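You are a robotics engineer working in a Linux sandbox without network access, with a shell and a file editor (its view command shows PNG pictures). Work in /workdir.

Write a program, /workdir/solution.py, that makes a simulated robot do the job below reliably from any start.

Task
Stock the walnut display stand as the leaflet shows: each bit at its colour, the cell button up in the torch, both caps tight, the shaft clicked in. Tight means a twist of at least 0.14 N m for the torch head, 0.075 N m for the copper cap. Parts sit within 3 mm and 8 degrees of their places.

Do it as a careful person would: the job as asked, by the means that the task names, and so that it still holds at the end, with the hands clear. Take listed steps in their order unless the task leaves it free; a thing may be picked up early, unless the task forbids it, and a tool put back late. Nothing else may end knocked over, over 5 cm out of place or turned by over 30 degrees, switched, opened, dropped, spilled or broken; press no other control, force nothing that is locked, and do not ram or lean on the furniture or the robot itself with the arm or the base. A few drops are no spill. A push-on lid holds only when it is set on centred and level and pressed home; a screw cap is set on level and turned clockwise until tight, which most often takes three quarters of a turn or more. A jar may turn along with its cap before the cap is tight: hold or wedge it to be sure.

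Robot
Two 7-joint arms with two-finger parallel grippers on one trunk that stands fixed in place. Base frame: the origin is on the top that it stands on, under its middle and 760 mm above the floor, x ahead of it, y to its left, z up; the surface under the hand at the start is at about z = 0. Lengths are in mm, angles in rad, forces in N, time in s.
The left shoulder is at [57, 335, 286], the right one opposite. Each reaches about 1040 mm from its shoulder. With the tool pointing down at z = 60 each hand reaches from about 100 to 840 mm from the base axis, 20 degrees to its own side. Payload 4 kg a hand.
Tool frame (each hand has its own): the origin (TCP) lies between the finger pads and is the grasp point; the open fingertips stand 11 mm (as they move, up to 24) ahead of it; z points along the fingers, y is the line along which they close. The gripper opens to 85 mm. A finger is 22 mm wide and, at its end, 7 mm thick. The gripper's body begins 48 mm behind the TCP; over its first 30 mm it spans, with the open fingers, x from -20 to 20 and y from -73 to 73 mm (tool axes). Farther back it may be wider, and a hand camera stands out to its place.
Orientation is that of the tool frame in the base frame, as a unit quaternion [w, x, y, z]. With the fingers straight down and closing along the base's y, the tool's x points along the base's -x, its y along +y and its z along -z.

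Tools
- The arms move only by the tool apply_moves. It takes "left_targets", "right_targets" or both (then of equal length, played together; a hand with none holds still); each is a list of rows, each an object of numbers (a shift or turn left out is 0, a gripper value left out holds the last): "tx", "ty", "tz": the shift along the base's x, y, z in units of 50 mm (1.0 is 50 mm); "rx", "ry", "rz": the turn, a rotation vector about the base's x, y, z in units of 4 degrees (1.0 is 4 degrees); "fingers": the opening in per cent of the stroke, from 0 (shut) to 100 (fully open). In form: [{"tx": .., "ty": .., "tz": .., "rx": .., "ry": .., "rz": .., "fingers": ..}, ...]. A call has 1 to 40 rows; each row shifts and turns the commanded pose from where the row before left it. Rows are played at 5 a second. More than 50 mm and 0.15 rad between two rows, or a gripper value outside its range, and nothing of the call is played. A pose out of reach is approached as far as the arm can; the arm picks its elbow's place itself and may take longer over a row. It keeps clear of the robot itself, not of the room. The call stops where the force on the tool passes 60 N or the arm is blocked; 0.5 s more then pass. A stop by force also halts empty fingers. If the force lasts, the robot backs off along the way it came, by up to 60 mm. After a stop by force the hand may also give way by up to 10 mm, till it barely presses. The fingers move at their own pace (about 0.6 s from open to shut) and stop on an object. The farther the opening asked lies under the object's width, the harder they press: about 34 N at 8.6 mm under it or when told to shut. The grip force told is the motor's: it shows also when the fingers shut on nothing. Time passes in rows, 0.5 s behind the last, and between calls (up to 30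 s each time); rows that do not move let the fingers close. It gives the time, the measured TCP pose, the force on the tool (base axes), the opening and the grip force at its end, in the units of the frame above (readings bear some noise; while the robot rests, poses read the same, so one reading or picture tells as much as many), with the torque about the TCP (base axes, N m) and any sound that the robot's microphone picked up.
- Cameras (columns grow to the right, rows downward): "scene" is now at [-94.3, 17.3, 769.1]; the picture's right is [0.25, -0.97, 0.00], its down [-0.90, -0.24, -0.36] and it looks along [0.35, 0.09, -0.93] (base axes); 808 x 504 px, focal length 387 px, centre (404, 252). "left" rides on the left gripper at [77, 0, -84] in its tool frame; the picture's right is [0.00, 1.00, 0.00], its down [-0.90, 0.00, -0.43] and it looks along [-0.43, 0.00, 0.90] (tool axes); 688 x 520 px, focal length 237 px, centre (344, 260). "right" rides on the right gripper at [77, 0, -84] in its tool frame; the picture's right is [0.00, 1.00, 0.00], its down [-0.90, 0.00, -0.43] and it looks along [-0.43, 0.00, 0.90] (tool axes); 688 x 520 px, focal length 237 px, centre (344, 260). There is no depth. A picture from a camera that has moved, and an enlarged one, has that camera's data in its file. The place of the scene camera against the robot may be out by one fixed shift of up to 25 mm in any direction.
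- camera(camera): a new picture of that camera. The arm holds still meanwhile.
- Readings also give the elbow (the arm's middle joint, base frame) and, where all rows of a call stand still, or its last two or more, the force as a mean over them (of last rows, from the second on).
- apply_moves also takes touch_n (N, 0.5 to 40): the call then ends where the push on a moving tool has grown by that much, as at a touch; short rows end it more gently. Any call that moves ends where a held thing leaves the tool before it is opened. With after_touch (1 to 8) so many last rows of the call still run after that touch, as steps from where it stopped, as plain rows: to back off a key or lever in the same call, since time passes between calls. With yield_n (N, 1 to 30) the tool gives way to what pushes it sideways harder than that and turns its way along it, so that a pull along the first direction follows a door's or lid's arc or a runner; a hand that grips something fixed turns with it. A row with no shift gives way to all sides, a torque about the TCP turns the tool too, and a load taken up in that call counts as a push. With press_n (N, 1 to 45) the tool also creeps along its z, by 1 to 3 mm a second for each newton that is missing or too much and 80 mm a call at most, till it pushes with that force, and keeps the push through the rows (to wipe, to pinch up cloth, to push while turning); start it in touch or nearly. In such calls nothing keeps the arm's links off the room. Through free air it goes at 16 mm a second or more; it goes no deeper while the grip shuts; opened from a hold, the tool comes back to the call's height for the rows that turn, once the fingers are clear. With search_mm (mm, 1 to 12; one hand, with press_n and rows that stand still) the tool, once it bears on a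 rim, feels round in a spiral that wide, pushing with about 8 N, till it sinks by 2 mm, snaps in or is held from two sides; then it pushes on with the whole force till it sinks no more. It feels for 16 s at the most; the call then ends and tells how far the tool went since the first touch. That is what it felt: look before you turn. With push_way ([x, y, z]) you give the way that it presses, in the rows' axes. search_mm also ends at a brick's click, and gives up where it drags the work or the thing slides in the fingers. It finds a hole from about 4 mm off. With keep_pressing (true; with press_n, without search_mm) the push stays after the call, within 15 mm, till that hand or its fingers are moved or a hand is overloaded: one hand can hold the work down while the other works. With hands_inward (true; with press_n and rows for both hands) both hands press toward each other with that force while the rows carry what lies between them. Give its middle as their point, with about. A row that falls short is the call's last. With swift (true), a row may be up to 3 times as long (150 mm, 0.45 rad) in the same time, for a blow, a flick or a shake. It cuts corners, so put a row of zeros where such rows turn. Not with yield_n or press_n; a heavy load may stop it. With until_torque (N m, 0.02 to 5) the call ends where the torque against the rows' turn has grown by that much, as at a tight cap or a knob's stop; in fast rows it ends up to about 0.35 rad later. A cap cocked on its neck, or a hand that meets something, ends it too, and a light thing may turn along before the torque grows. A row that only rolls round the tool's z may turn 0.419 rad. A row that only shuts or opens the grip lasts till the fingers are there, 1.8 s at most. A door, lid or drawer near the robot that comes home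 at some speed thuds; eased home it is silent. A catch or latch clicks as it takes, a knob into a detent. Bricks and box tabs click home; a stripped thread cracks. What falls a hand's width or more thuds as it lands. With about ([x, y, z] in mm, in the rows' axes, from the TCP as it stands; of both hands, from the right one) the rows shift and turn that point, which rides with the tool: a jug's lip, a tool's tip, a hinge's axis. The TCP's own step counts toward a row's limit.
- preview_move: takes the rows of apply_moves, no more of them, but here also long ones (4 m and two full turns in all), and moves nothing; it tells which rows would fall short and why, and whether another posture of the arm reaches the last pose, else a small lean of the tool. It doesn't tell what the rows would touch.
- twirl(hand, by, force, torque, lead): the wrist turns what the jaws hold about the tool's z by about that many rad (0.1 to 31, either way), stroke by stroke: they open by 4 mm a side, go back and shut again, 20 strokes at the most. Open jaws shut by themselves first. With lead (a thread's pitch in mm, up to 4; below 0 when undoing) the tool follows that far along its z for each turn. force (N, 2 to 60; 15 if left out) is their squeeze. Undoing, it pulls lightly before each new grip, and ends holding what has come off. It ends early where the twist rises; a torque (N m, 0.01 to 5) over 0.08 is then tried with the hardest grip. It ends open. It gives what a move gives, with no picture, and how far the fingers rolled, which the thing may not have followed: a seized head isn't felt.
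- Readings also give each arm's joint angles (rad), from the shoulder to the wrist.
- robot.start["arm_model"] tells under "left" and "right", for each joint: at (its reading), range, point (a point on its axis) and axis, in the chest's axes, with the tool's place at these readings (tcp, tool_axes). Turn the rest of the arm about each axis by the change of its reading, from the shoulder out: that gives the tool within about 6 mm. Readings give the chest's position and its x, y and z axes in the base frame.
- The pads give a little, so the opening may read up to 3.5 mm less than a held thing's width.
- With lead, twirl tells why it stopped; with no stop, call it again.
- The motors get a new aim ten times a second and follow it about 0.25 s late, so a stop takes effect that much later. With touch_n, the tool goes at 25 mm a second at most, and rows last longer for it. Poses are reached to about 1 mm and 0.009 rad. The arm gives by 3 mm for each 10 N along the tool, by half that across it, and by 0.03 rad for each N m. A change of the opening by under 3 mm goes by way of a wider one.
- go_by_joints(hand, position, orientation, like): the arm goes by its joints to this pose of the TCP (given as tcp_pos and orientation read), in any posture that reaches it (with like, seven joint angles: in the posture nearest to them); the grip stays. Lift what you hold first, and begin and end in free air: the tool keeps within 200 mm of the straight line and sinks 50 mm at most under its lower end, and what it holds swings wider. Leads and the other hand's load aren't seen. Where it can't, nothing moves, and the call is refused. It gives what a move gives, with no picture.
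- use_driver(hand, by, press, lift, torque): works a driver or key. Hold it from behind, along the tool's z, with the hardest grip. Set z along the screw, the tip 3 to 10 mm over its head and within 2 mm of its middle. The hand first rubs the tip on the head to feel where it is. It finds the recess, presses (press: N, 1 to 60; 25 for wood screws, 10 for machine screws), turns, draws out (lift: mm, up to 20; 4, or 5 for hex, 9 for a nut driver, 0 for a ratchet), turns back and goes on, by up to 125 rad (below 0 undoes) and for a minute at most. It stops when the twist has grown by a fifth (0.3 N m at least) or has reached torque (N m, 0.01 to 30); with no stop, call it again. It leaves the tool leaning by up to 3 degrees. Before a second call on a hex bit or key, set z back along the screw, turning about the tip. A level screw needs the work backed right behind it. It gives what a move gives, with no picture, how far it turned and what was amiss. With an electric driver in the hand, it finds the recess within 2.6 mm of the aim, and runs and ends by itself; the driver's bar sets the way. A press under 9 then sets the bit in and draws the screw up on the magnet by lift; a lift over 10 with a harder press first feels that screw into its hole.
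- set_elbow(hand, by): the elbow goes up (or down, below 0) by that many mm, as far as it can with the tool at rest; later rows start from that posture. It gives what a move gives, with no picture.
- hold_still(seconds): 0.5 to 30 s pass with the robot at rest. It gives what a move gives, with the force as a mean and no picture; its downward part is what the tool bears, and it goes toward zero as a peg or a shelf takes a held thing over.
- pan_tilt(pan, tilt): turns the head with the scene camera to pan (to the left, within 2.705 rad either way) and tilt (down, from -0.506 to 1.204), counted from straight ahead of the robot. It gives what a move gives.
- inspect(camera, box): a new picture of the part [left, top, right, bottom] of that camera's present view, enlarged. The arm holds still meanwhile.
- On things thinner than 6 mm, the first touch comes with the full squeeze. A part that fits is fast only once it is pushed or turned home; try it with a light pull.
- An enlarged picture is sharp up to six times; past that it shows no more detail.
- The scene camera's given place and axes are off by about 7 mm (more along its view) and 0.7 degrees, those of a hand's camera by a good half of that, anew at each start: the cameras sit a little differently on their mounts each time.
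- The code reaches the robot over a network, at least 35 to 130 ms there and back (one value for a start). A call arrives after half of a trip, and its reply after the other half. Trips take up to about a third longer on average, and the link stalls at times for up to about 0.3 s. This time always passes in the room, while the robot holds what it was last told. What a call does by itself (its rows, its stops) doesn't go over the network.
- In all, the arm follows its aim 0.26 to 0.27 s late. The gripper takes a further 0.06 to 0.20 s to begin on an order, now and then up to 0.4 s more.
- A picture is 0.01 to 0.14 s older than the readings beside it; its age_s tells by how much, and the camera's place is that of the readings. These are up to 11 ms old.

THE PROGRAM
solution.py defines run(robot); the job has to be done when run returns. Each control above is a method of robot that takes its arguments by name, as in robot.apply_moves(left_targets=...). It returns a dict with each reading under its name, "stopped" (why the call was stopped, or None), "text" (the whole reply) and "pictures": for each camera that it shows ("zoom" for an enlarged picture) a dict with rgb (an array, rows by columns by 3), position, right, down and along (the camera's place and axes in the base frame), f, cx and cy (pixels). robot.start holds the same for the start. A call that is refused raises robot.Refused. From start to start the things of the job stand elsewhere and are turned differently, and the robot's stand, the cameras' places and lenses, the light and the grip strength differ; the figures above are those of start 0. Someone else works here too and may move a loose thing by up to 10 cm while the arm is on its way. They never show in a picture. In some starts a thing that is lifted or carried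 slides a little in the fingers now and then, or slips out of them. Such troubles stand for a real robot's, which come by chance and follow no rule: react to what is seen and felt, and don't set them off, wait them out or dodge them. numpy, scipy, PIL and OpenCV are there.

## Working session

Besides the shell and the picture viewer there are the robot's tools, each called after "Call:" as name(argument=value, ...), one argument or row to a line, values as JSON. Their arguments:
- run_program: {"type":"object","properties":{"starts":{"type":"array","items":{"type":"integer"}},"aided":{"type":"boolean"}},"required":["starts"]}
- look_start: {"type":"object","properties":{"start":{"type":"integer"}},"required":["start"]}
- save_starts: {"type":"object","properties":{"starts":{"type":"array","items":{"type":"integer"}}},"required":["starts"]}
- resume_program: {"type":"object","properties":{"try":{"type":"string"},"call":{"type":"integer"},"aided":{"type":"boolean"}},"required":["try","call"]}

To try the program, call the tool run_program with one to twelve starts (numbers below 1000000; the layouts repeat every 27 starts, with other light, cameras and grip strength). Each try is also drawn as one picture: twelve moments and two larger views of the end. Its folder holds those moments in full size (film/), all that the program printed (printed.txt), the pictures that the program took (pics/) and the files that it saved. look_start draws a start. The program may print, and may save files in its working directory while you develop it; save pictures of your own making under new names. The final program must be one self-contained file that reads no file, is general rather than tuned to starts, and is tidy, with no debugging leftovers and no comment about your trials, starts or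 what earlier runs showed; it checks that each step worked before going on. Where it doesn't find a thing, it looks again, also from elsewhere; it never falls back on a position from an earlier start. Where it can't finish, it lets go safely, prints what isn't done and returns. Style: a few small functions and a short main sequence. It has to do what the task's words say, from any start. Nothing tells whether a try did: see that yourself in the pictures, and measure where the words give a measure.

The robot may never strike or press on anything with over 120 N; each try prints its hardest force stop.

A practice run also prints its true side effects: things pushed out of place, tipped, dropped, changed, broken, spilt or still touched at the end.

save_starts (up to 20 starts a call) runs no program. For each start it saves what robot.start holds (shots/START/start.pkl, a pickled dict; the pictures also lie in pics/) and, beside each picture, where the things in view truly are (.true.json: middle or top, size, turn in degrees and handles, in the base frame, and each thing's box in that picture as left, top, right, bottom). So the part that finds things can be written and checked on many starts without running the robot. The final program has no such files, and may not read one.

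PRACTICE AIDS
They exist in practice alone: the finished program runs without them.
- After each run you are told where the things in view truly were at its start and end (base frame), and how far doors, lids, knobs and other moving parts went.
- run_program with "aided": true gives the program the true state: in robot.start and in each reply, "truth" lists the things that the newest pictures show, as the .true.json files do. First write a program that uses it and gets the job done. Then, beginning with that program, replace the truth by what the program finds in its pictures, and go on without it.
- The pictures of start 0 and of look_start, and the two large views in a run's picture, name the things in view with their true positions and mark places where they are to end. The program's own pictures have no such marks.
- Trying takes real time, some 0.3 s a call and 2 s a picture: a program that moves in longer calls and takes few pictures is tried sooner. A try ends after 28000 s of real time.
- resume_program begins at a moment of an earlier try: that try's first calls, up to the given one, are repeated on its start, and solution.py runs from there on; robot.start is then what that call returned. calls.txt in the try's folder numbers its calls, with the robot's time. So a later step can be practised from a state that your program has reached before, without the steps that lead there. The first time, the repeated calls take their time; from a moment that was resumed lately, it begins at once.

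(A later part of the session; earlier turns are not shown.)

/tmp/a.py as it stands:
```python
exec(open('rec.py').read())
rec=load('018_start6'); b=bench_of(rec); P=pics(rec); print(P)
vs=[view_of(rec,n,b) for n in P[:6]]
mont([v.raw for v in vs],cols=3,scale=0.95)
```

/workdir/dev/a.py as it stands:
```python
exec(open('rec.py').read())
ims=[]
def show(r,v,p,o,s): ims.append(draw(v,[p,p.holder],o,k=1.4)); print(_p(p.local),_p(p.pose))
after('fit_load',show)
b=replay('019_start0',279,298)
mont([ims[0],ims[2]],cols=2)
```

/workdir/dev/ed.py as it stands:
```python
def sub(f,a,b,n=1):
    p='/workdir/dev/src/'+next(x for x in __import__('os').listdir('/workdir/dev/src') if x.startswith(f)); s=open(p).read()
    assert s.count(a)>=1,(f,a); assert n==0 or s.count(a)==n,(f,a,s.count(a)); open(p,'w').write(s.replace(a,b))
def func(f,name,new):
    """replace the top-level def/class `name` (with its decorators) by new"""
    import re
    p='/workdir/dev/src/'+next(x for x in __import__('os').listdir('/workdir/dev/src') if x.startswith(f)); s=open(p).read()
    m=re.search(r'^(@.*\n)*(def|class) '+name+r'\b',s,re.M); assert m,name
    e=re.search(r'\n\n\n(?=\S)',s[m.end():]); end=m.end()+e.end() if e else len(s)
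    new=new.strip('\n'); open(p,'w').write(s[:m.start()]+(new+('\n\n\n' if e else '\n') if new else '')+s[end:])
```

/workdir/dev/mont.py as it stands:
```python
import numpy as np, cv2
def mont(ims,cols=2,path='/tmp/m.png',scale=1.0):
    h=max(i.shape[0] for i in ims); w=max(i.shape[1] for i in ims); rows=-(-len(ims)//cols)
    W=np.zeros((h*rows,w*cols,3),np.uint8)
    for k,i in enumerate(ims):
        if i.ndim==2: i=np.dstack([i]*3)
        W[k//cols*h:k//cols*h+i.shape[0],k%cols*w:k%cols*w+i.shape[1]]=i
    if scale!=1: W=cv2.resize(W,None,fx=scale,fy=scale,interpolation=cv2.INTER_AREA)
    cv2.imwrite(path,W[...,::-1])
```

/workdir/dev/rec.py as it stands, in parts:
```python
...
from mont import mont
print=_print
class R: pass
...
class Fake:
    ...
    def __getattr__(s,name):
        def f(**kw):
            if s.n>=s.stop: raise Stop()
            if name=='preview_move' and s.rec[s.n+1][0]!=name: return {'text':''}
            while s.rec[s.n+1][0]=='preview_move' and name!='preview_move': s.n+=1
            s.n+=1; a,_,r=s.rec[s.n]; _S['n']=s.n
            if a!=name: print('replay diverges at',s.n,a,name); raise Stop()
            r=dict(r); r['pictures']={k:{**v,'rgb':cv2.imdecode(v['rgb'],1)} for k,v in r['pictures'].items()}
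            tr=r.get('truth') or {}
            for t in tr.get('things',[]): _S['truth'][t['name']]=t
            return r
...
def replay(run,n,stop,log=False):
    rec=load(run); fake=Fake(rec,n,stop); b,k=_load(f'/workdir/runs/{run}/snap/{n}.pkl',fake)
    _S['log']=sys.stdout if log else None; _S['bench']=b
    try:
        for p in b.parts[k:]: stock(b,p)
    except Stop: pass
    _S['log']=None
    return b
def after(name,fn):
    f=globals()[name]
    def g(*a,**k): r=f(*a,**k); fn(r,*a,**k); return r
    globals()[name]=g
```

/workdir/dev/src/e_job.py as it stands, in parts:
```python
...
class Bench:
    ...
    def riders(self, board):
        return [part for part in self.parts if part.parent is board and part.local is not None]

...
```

View /tmp/m.png

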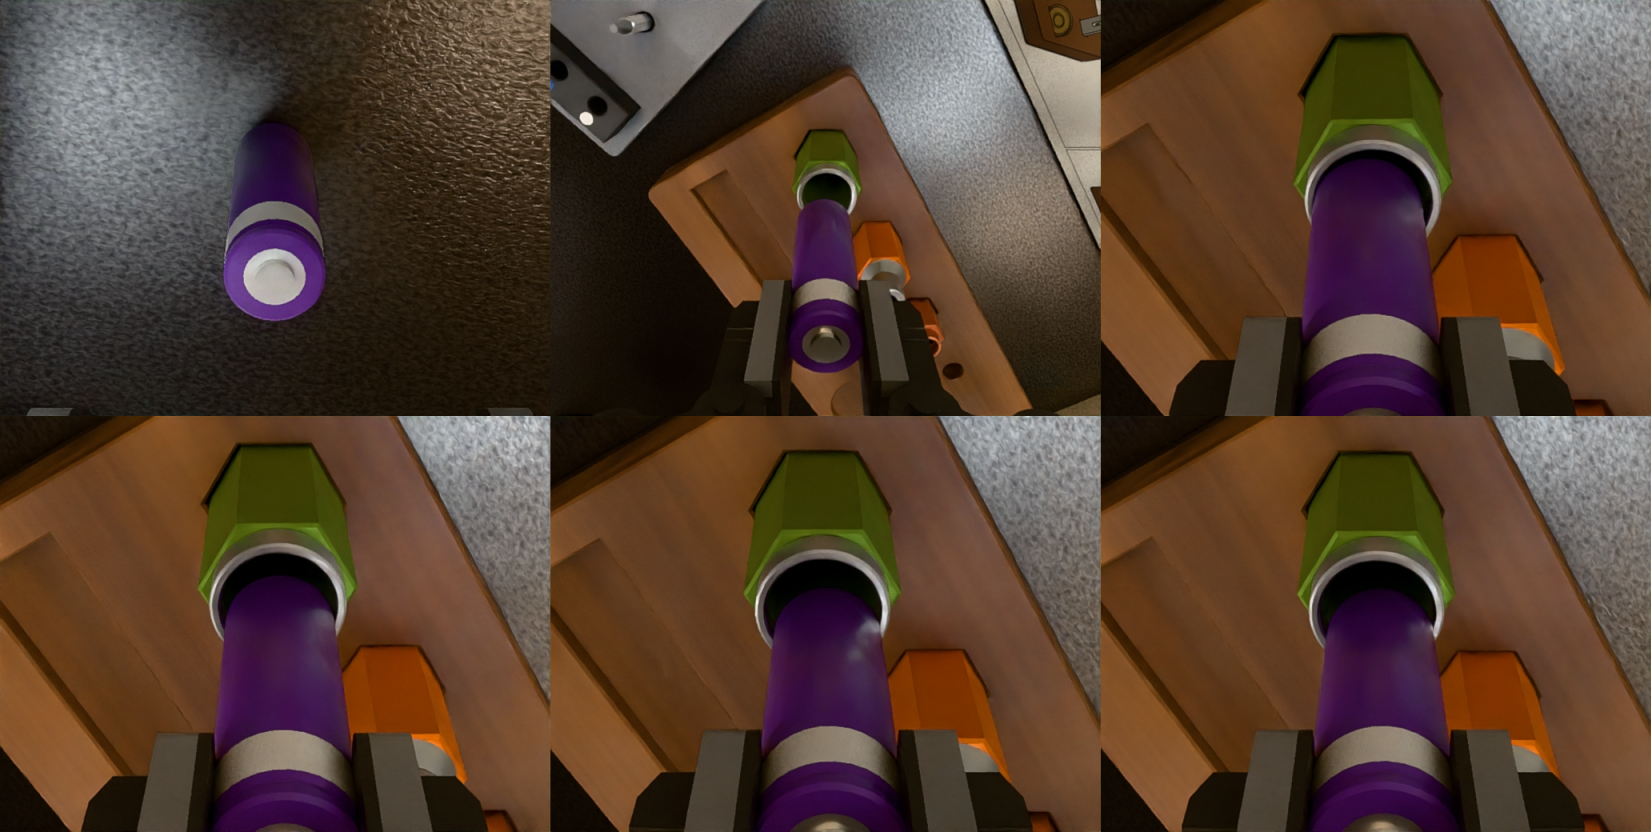

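```bash
cd /workdir/dev; sed -i "s/for t in tr.get('things',\[\]): _S/for t in (tr.get('things',[]) if isinstance(tr,dict) else tr): _S/" rec.py; rm /tmp/m.png; python3 a.py
```

```text
Traceback (most recent call last):
  File "/workdir/dev/a.py", line 5, in <module>
    b=replay('019_start0',279,298)
  File "<string>", line 73, in replay
  File "<string>", line 1841, in g
  File "<string>", line 1765, in stock
  File "<string>", line 1719, in carry
  File "<string>", line 1839, in g
  File "<string>", line 1863, in _arm
TypeError: argument of type 'int' is not iterable
```

View /tmp/m.png

```text
The path /tmp/m.png does not exist. Please provide a valid path.
```

```bash
cd /workdir/dev; sed -i 's/^print=_print/print=_print; _CFG.clear()/' rec.py; python3 a.py
```

```text
(1.2,-0.1,71.7 y30.0 t179.6) (280.5,116.5,102.4 y-152.5 t0.8)
(1.3,-0.2,71.5 y30.0 t179.4) (280.4,117.1,81.4 y-153.0 t0.4)
(1.4,-0.2,71.5 y30.0 t179.3) (281.3,115.5,81.6 y-152.5 t0.1)
(1.7,-0.0,71.6 y30.0 t179.2) (282.5,117.0,81.4 y-152.5 t0.3)
```

View /tmp/m.png

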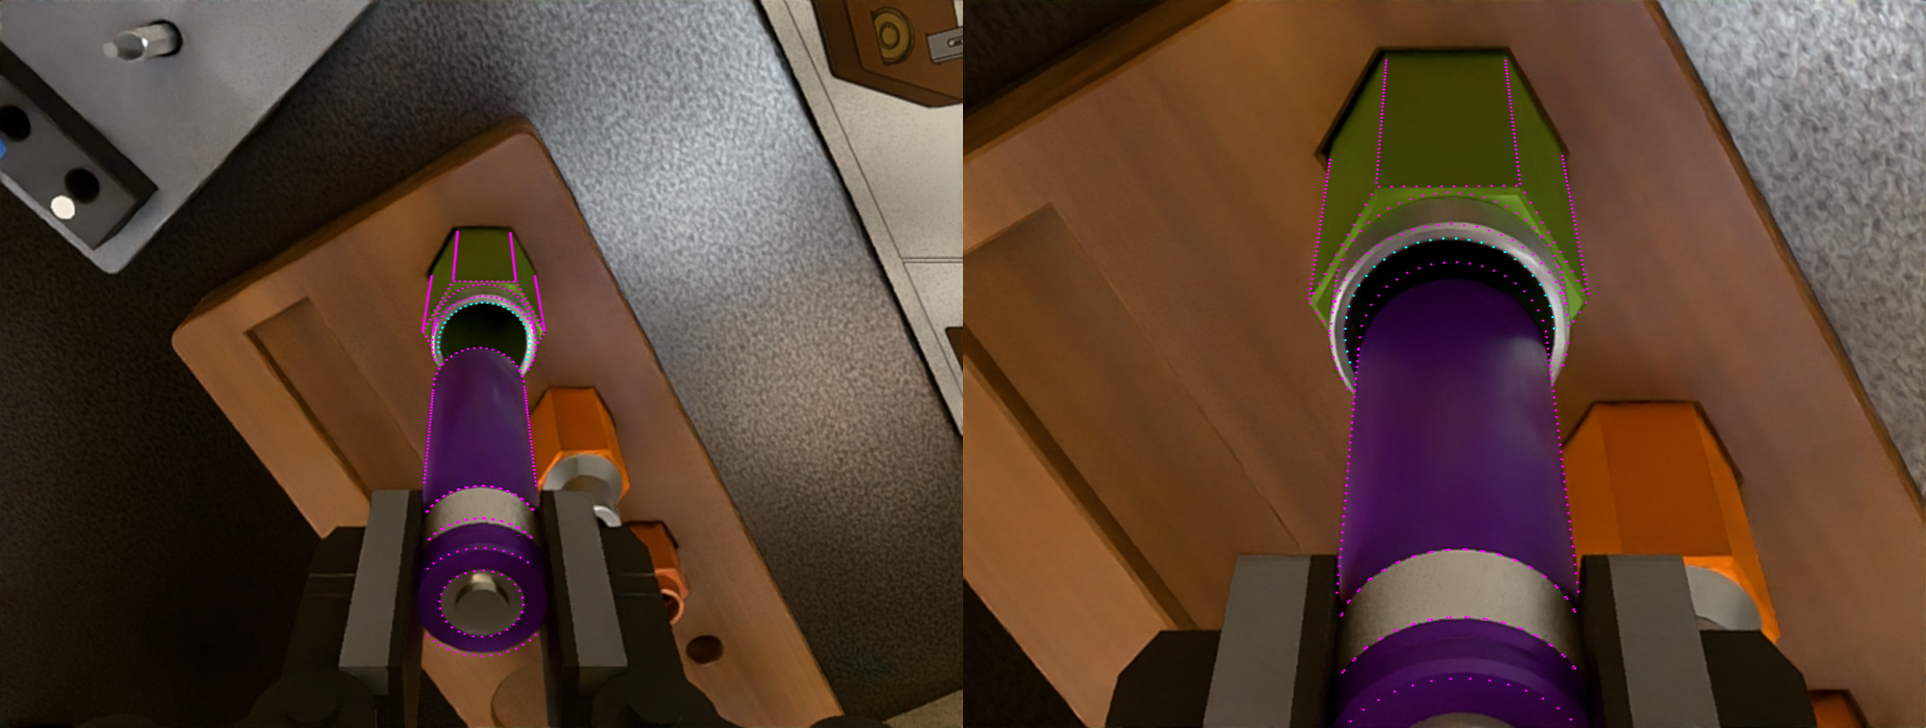

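```bash
cd /workdir/dev
grep -A22 '^def insert' bak/src017/e_job.py | head -26; ./lh 019_start5 100 | cut -c1-170 | grep -v 'support\|plan_move.*cost [0-9]\.' | awk '!/refit torch barrel/' | head -70
```

```text
def insert(bench, hand, goal, tool):
    """Lowers the load into its goal. Where it lands on the rim, looks, lifts a little and aims again."""
    part = hand.load
    for attempt in range(6):
        hand.move(raised(tool, goal.depth + 3), 6)
        hand.move(raised(tool, -2.5), 2.5 if goal.depth < 30 else 4, touch_n=5)
        if hand.pose[2, 3] - tool[2, 3] < max(goal.depth - 1.4, 0) or not goal.depth:
            break
        tool = take_aim(bench, hand, goal, 45, 0)
    else:
        hand.move(raised(tool, goal.depth + 2))
        hand.press(10, search_mm=5)
    if goal.depth and (hand.pose[2, 3] - tool[2, 3] > 1.2 or part.force > 15):
        hand.move(raised(tool, -part.force / 3), 2.5, touch_n=part.force)
    return hand.pose[2, 3] - tool[2, 3] < max(goal.depth / 3, 1.4)


def put(bench, part, plan, goal):
    """Carries the part to a goal, puts it in, lets go and draws back."""
    hand = plan.hand
    for _ in range(2):
        travel(bench, hand, raised(goal.pose @ inv(part.local), goal.depth + 20))
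        if insert(bench, hand, goal, take_aim(bench, hand, goal, 100, 10)):
[102 222.3] refit copper capsule 0.52 (449.2,-320.4,0.0 y-12.5 t0.0) TRUE off [ 0.21 -1.38 -0.5 ] tilt 0 yaw -72.0
[106 228.6] FORCED DROP
[108 231.3] PRINT copper capsule: the copper capsule slipped out of the fingers
[108 231.3] --- survey copper capsule
[122 253.4] sightings copper capsule [[500,-306,9]]
[131 280.0] examine copper capsule 0.48 sup 0.58 views 3 (472.8,-310.9,9.5 z>16 t92.8 r-90) TRUE off [ 0.37 0.01 -0.79] tilt 90 yaw -74.0
[131 280.0] settle copper capsule None (472.8,-310.9,8.5 z>16 t90.0 r-90) TRUE off [ 0.37 0.01 -0.5 ] tilt 90 yaw -74.0
[134 314.6] plan_move copper capsule right cost 21.2 pick(497.4,-304.0,25.9 y-164.3 t180.0) put(310.0,55.0,25.9 y-30.0 t180.0) span 19.6 to None drop 0
[136 320.2] refit copper capsule 0.56 (472.7,-311.1,8.5 z>16 t90.0 r-90) TRUE off [ 0.2 -0.01 -0.5 ] tilt 90 yaw -74.0
[142 332.5] fit_load copper capsule 0.46 moved [-0.55 0.04 -0.12] [-0.04 0.15 -0. ]
[143 335.8] insert copper capsule True off [ 1.97 -0.74 -0.08] depth 0
[146 338.9] refit copper capsule 0.57 (334.4,41.2,8.5 z>150 t90.0 r-90) TRUE off [ 0.31 -0.06 -0.5 ] tilt 90 yaw 60.0
[148 338.9] plan_move copper capsule right cost 11.4 pick(287.7,68.1,26.6 z>-30 t135.0 r180) put(186.1,-15.9,63.9 z>-152 t135.0 r0) span 19.6 to stand drop 0
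[150 345.6] refit copper capsule 0.64 (333.8,41.5,8.5 z>150 t90.0 r-90) TRUE off [-0.32 0.14 -0.5 ] tilt 90 yaw 60.0
[156 356.6] fit_load copper capsule 0.46 moved [-0.14 0.05 0.39] [ 0.01 -0.24 -0.01]
[159 359.7] fit_load copper capsule 0.60 moved [-0. -0.02 -0.26] [ 0.06 -0.01 -0.06]
[162 365.3] insert copper capsule True off [-0.56 -0.16 1.59] depth 22
[165 368.6] refit copper capsule 0.48 (171.4,-23.5,10.0 y118.8 t0.0) TRUE off [ 1.39 0.46 -0.5 ] tilt 0 yaw 119.0
[165 368.6] ===== cell
[169 373.3] refit cell 0.65 (388.2,-251.7,0.0 y174.6 t0.0) TRUE off [-0.81 0.28 -1.25] tilt 0 yaw 162.0
[175 383.5] fit_load cell 0.53 moved [-0.12 0.26 0.04] [-0.14 0.26 0.04]
[178 386.4] fit_load cell 0.57 moved [ 0.64 0.17 -0.53] [-0.15 0.75 0.04]
[181 388.8] fit_load cell 0.62 moved [ 0.48 -0.08 -0.31] [ 0.07 0.5 -0.02]
[184 391.2] fit_load cell 0.62 moved [ 0.68 0.01 -0.29] [-0. 0.67 0. ]
[187 393.6] fit_load cell 0.59 moved [-0.27 -0.01 0.11] [-0.01 -0.25 0. ]
[216 423.9] insert cell False off [ 2.92 -1.38 44.48] depth 45
[219 425.9] fit_load cell 0.46 moved [-0.48 -0.01 0.21] [ 0.08 -0.45 -0.03]
[222 429.1] fit_load cell 0.51 moved [ 0.43 -0.09 -0.09] [ 0.12 0.57 -0.04]
[225 431.6] fit_load cell 0.48 moved [ 0.19 -0.21 -0.03] [ 0.18 0.29 -0.05]
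[228 434.0] fit_load cell 0.48 moved [-0.18 -0.11 0.15] [ 0.1 -0.06 -0.03]
[231 436.8] fit_load cell 0.48 moved [-0.19 -0.13 0.15] [ 0.1 -0.1 -0.03]
[236 442.9] insert cell False off [ 1.62 1.37 41.7 ] depth 45
[239 447.6] fit_load cell 0.30 moved [-0.01 0.13 -0.03] [-0.1 -0. 0.03]
[240 450.5] insert cell True off [-0.82 0.98 -2.73] depth 0
[242 453.3] PRINT cell: the cell does not go in
[246 455.9] refit cell 0.20 (385.2,-258.8,0.0 y173.9 t0.0) TRUE off [ 1.2 -2.77 22.75] tilt 90 yaw -160.0
[246 455.9] PRINT cell: the cell is not where it was
[246 455.9] --- survey cell
[259 480.4] slide stand 0.29 (195.1,-11.1,0.0 y118.5 t0.0)
[259 480.4] sightings cell [[384,-255,9],[194,-68,53]]
[271 521.4] examine cell 0.49 sup 0.45 views 4 (373.8,-227.0,7.4 z>-70 t89.5 r35) TRUE off [ 0.44 -0.93 -1.32] tilt 90 yaw -160.0
[271 521.4] examine cell 0.31 sup 0.28 views 4 (186.3,-99.8,29.8 z>76 t33.4 r-155) TRUE off [-193.39 173.06 47.29] tilt 90 yaw -160.0
[271 521.4] settle cell None (373.8,-227.0,9.0 z>-70 t90.0 r35) TRUE off [ 0.44 -0.93 -0.03] tilt 90 yaw -160.0
[271 521.4] PRINT Not seen so far: stand
[271 521.4] PRINT Not seen so far: stand
[285 595.5] PRINT Not seen so far: stand
[285 595.5] ===== copper cap
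[285 595.5] ===== torch head
[285 595.5] ===== extension shaft
[285 595.5] ===== pen
[285 595.5] ===== pry bar
[285 595.5] ===== bit rail
[285 595.5] ===== compass
[285 595.5] ===== token
[291 638.2] PRINT Not done: cell,copper cap,torch head,extension shaft,pen,pry bar,bit rail,red bit,orange bit,yellow bit,green bit,blue bit,white bit,compass,token
[291 638.2] real 1656 cpu 237
```

```bash
cd /workdir/dev; ./lh 019_start6 44 | cut -c1-180 | grep -v 'support\|plan_move.*cost [0-9]\.\|fit_load\|no hand can\|refit.* 0.[4-9]' | head -90
```

```text
[ 64 152.4] examine torch barrel 0.63 sup 0.60 views 5 (400.1,-178.7,0.4 y-28.3 t0.3) TRUE off [ 0.06 -0.52 -0.13] tilt 0 yaw -88.0
[ 64 152.4] examine driver handle 0.42 sup 0.34 views 3 (279.4,-287.0,12.1 z>-177 t90.6 r157) TRUE off [-257.03 -637.99 -27.33] tilt 0 yaw -54.0
[ 64 152.4] examine driver handle 0.56 sup 0.59 views 3 (498.2,349.3,2.8 y126.0 t0.4) TRUE off [0.03 0.21 2.32] tilt 0 yaw -54.0
[ 64 152.4] examine copper capsule 0.68 sup 0.74 views 2 (179.3,-201.6,7.9 z>156 t89.1 r90) TRUE off [-0.08 -0.34 -0.7 ] tilt 90 yaw -114.0
[ 64 152.4] examine copper capsule 0.33 sup 0.30 views 3 (496.9,351.3,47.0 y125.0 t179.8) TRUE off [340.82 542.24 12.52] tilt 90 yaw -114.0
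[ 64 152.4] examine copper capsule 0.34 sup 0.32 views 3 (222.2,-285.8,13.8 z>4 t96.0 r-51) TRUE off [ 91.47 -93. 2.18] tilt 90 yaw -114.0
[ 64 152.4] examine cell 0.69 sup 0.72 views 3 (433.0,-137.0,1.0 y62.8 t0.2) TRUE off [ 0.01 0.1 -0.23] tilt 0 yaw 6.0
[ 64 152.4] settle cell None (433.0,-136.9,0.0 y62.8 t0.0) TRUE off [ 0.01 0.1 -1.25] tilt 0 yaw 6.0
[ 64 152.4] settle copper capsule None (179.3,-201.6,8.5 z>156 t90.0 r90) TRUE off [-0.08 -0.34 -0.5 ] tilt 90 yaw -114.0
[ 64 152.4] settle torch barrel None (400.1,-178.5,0.0 y-28.3 t0.0) TRUE off [ 0.06 -0.52 -0.5 ] tilt 0 yaw -88.0
[ 64 152.4] settle driver handle None (498.2,349.3,2.8 y126.0 t0.4) TRUE off [0.03 0.21 2.32] tilt 0 yaw -54.0
[ 64 152.4] ===== torch barrel
[ 77 199.5] insert torch barrel True off [ 0.45 0.03 -0.08] depth 22
[ 80 202.1] ===== driver handle
[ 89 219.1] FORCED DROP
[ 91 225.2] PRINT driver handle: the driver handle slipped out of the fingers
[ 91 225.2] --- survey driver handle
[104 244.3] sightings driver handle [[361,134,11]]
[115 270.0] examine driver handle 0.54 sup 0.61 views 5 (353.5,171.1,10.8 z>-78 t90.3 r-90) TRUE off [ 0.57 -0.54 -0.38] tilt 90 yaw 12.0
[115 270.0] settle driver handle None (353.5,171.1,10.5 z>-78 t90.0 r-90) TRUE off [ 0.57 -0.54 -0.5 ] tilt 90 yaw 12.0
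[115 270.0] ===== copper capsule
[118 305.5] plan_move copper capsule left cost 22.1 pick(134.2,-181.8,28.3 z>-24 t155.0 r-0) put(249.7,-201.1,54.2 z>0 t115.0 r180) span 19.6 to beige tray drop 0
[128 325.8] insert copper capsule True off [ 0.35 -0.01 0.3 ] depth 14.0
[143 345.3] insert copper capsule True off [-0.34 -0.44 0.28] depth 22
[146 347.9] ===== cell
[158 368.6] insert cell True off [ 0.4 0.58 -2.9 ] depth 45
[161 371.7] ===== copper cap
[179 392.4] insert copper cap True off [-0.25 -0.35 0.71] depth 2.7
[186 463.2] l twirl 0 {'by': 24,'torque': 0.12} [287.3,72.8,83.6] F [0.5,-0.4,-0.3] o 29.8 j7 3.0 fingers rolled: 17.104 | strokes: 6
[187 487.9] l twirl 0 {'by': 24,'torque': 0.12} [287.7,74.0,82.9] F [-0.3,0.0,-0.4] o 30.8 j7 1.2 fingers rolled: 1.71 | strokes: 3 | stopped: the twist at the wrist rose to the to
[190 490.9] ===== torch head
[211 515.2] insert torch head True off [ 2.42 -0.46 -0.04] depth 2.6
[218 592.8] l twirl 0 {'by': 24,'torque': 0.21} [303.8,175.4,106.4] F [0.3,0.9,0.3] o 44.3 j7 3.1 fingers rolled: 17.279 | strokes: 6
[219 616.6] l twirl 0 {'by': 24,'torque': 0.21} [303.8,175.0,106.1] F [0.0,-0.5,-0.6] o 44.7 j7 1.9 fingers rolled: 1.361 | strokes: 3 | stopped: the twist at the wrist rose to the
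[222 619.7] ===== pen
[232 634.3] FORCED DROP
[234 637.6] PRINT pen: the pen slipped out of the fingers
[234 637.6] --- survey pen
[246 654.5] sightings pen [[265,-94,31]]
[257 681.3] examine pen 0.59 sup 0.61 views 5 (291.0,-145.8,24.2 z>117 t82.4 r106) TRUE off [ 0.69 -1.06 0.07] tilt 83 yaw 27.0
[257 681.3] settle pen None (291.0,-145.8,24.2 z>117 t82.4 r106) TRUE off [ 0.69 -1.06 0.07] tilt 83 yaw 27.0
[271 711.0] insert pen True off [ 0.08 -0. 2.46] depth 22
[274 714.0] ===== pry bar
[286 731.0] insert pry bar True off [ 0.42 -0.85 0.14] depth 22
[289 733.6] ===== bit rail
[301 748.8] insert bit rail True off [0.26 0.07 0.06] depth 6
[311 766.5] match_bits [('red bit',(0,-22),4),('orange bit',(42,16),16),('yellow bit',(-42,16),42),('green bit',(-42,-22),120),('blue bit',(0,16),-136),('white bit',(42,-22),None)]
[311 766.5] ===== red bit
[325 796.1] REFUSED go_by_joints it found no way there; nothing moved
[329 802.3] insert red bit True off [ 0.22 0.34 -0.34] depth 13
[332 804.9] ===== orange bit
[343 831.2] FORCED DROP
[345 836.3] PRINT orange bit: the orange bit slipped out of the fingers
[345 836.3] --- survey orange bit
[358 860.0] sightings orange bit [[191,222,4],[295,-634,3]]
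[367 883.0] examine orange bit 0.55 sup 0.52 views 2 (213.6,213.2,2.7 z>158 t89.5 r-89) TRUE off [ 0.42 0.47 -0.06] tilt 90 yaw -112.0
[367 883.0] examine orange bit 0.59 sup 0.57 views 2 (322.5,-632.4,9.2 z>172 t82.9 r29) TRUE off [ 107.94 -850.94 9.27] tilt 90 yaw -112.0
[367 883.0] settle orange bit None (322.5,-632.4,9.2 z>172 t82.9 r29) TRUE off [ 107.94 -850.94 9.27] tilt 90 yaw -112.0
[370 895.5] plan_move orange bit right cost 17.9 pick(280.4,-626.8,35.4 z>-7 t132.1 r1) put(232.9,154.4,74.4 z>37 t145.0 r180) span 7.3 to bit rail drop 0
[377 907.2] PRINT orange bit: the orange bit was missed by the fingers
[377 907.2] --- survey orange bit
[390 927.6] sightings orange bit [[191,221,4],[312,-635,3]]
[401 954.4] examine orange bit 0.58 sup 0.54 views 2 (213.9,213.4,4.2 z>158 t90.1 r90) TRUE off [0.68 0.67 1.16] tilt 90 yaw -112.0
[401 954.4] examine orange bit 0.61 sup 0.59 views 2 (304.0,-630.8,9.9 z>-7 t94.4 r-148) TRUE off [ 138.8 -855.7 5.02] tilt 90 yaw -112.0
[401 954.4] settle orange bit None (304.0,-630.8,9.9 z>-7 t94.4 r-148) TRUE off [ 138.8 -855.7 5.02] tilt 90 yaw -112.0
[404 989.0] plan_move orange bit right cost 24.6 pick(347.4,-636.7,30.7 z>171 t140.6 r-3) put(225.6,164.1,71.1 z>7 t125.0 r180) span 7.3 to bit rail drop 0
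[411 1004.0] PRINT orange bit: the orange bit was missed by the fingers
[411 1004.0] Traceback (most recent call last):
<run_path>.Mishap: the orange bit was missed by the fingers
During handling of the above exception,another exception occurred:
RuntimeError: too many mishaps
[411 1004.0] real 2679 cpu 481
```

```bash
cd /workdir; ls dev dev/src runs | head -120; wc -l dev/src/*
```

```text
dev:
a.py
ba0.py
ba1.py
bak
base0.py
build.sh
cal0.pkl
cal0.py
ed.py
fitmodel.py
hook.py
lg
lh
main.py
mont.py
rec.py
src
st.py
t1.py
t10.py
t11.py
t1b.py
t2.py
t3.py
t4.py
t5.py
t6.py
t7.py
t8.py
t9.py
tools.py
truth.pkl
x_peck.py

dev/src:
a_model.py
b_vision.py
c_motion.py
d_plan.py
e_job.py

runs:
003_start0
004_start0
005_start0
006_start0
007_start0
008_start0
009_start0
009_start1
009_start16
009_start2
009_start21
009_start22
009_start3
009_start5
009_start6
010_start21
010_start22
010_start24
010_start3
010_start6
010_start8
011_start0
012_start0
013_start0
014_start0
015_start0
016_start0
016_start1
016_start7
016_start9
017_start27
017_start29
017_start30
017_start31
017_start32
017_start33
017_start35
017_start37
017_start43
017_start47
017_start48
017_start49
018_start20
018_start21
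018_start3
018_start6
019_start0
019_start20
019_start5
019_start6
  397 dev/src/a_model.py
  532 dev/src/b_vision.py
  179 dev/src/c_motion.py
  203 dev/src/d_plan.py
  478 dev/src/e_job.py
 1789 total
```

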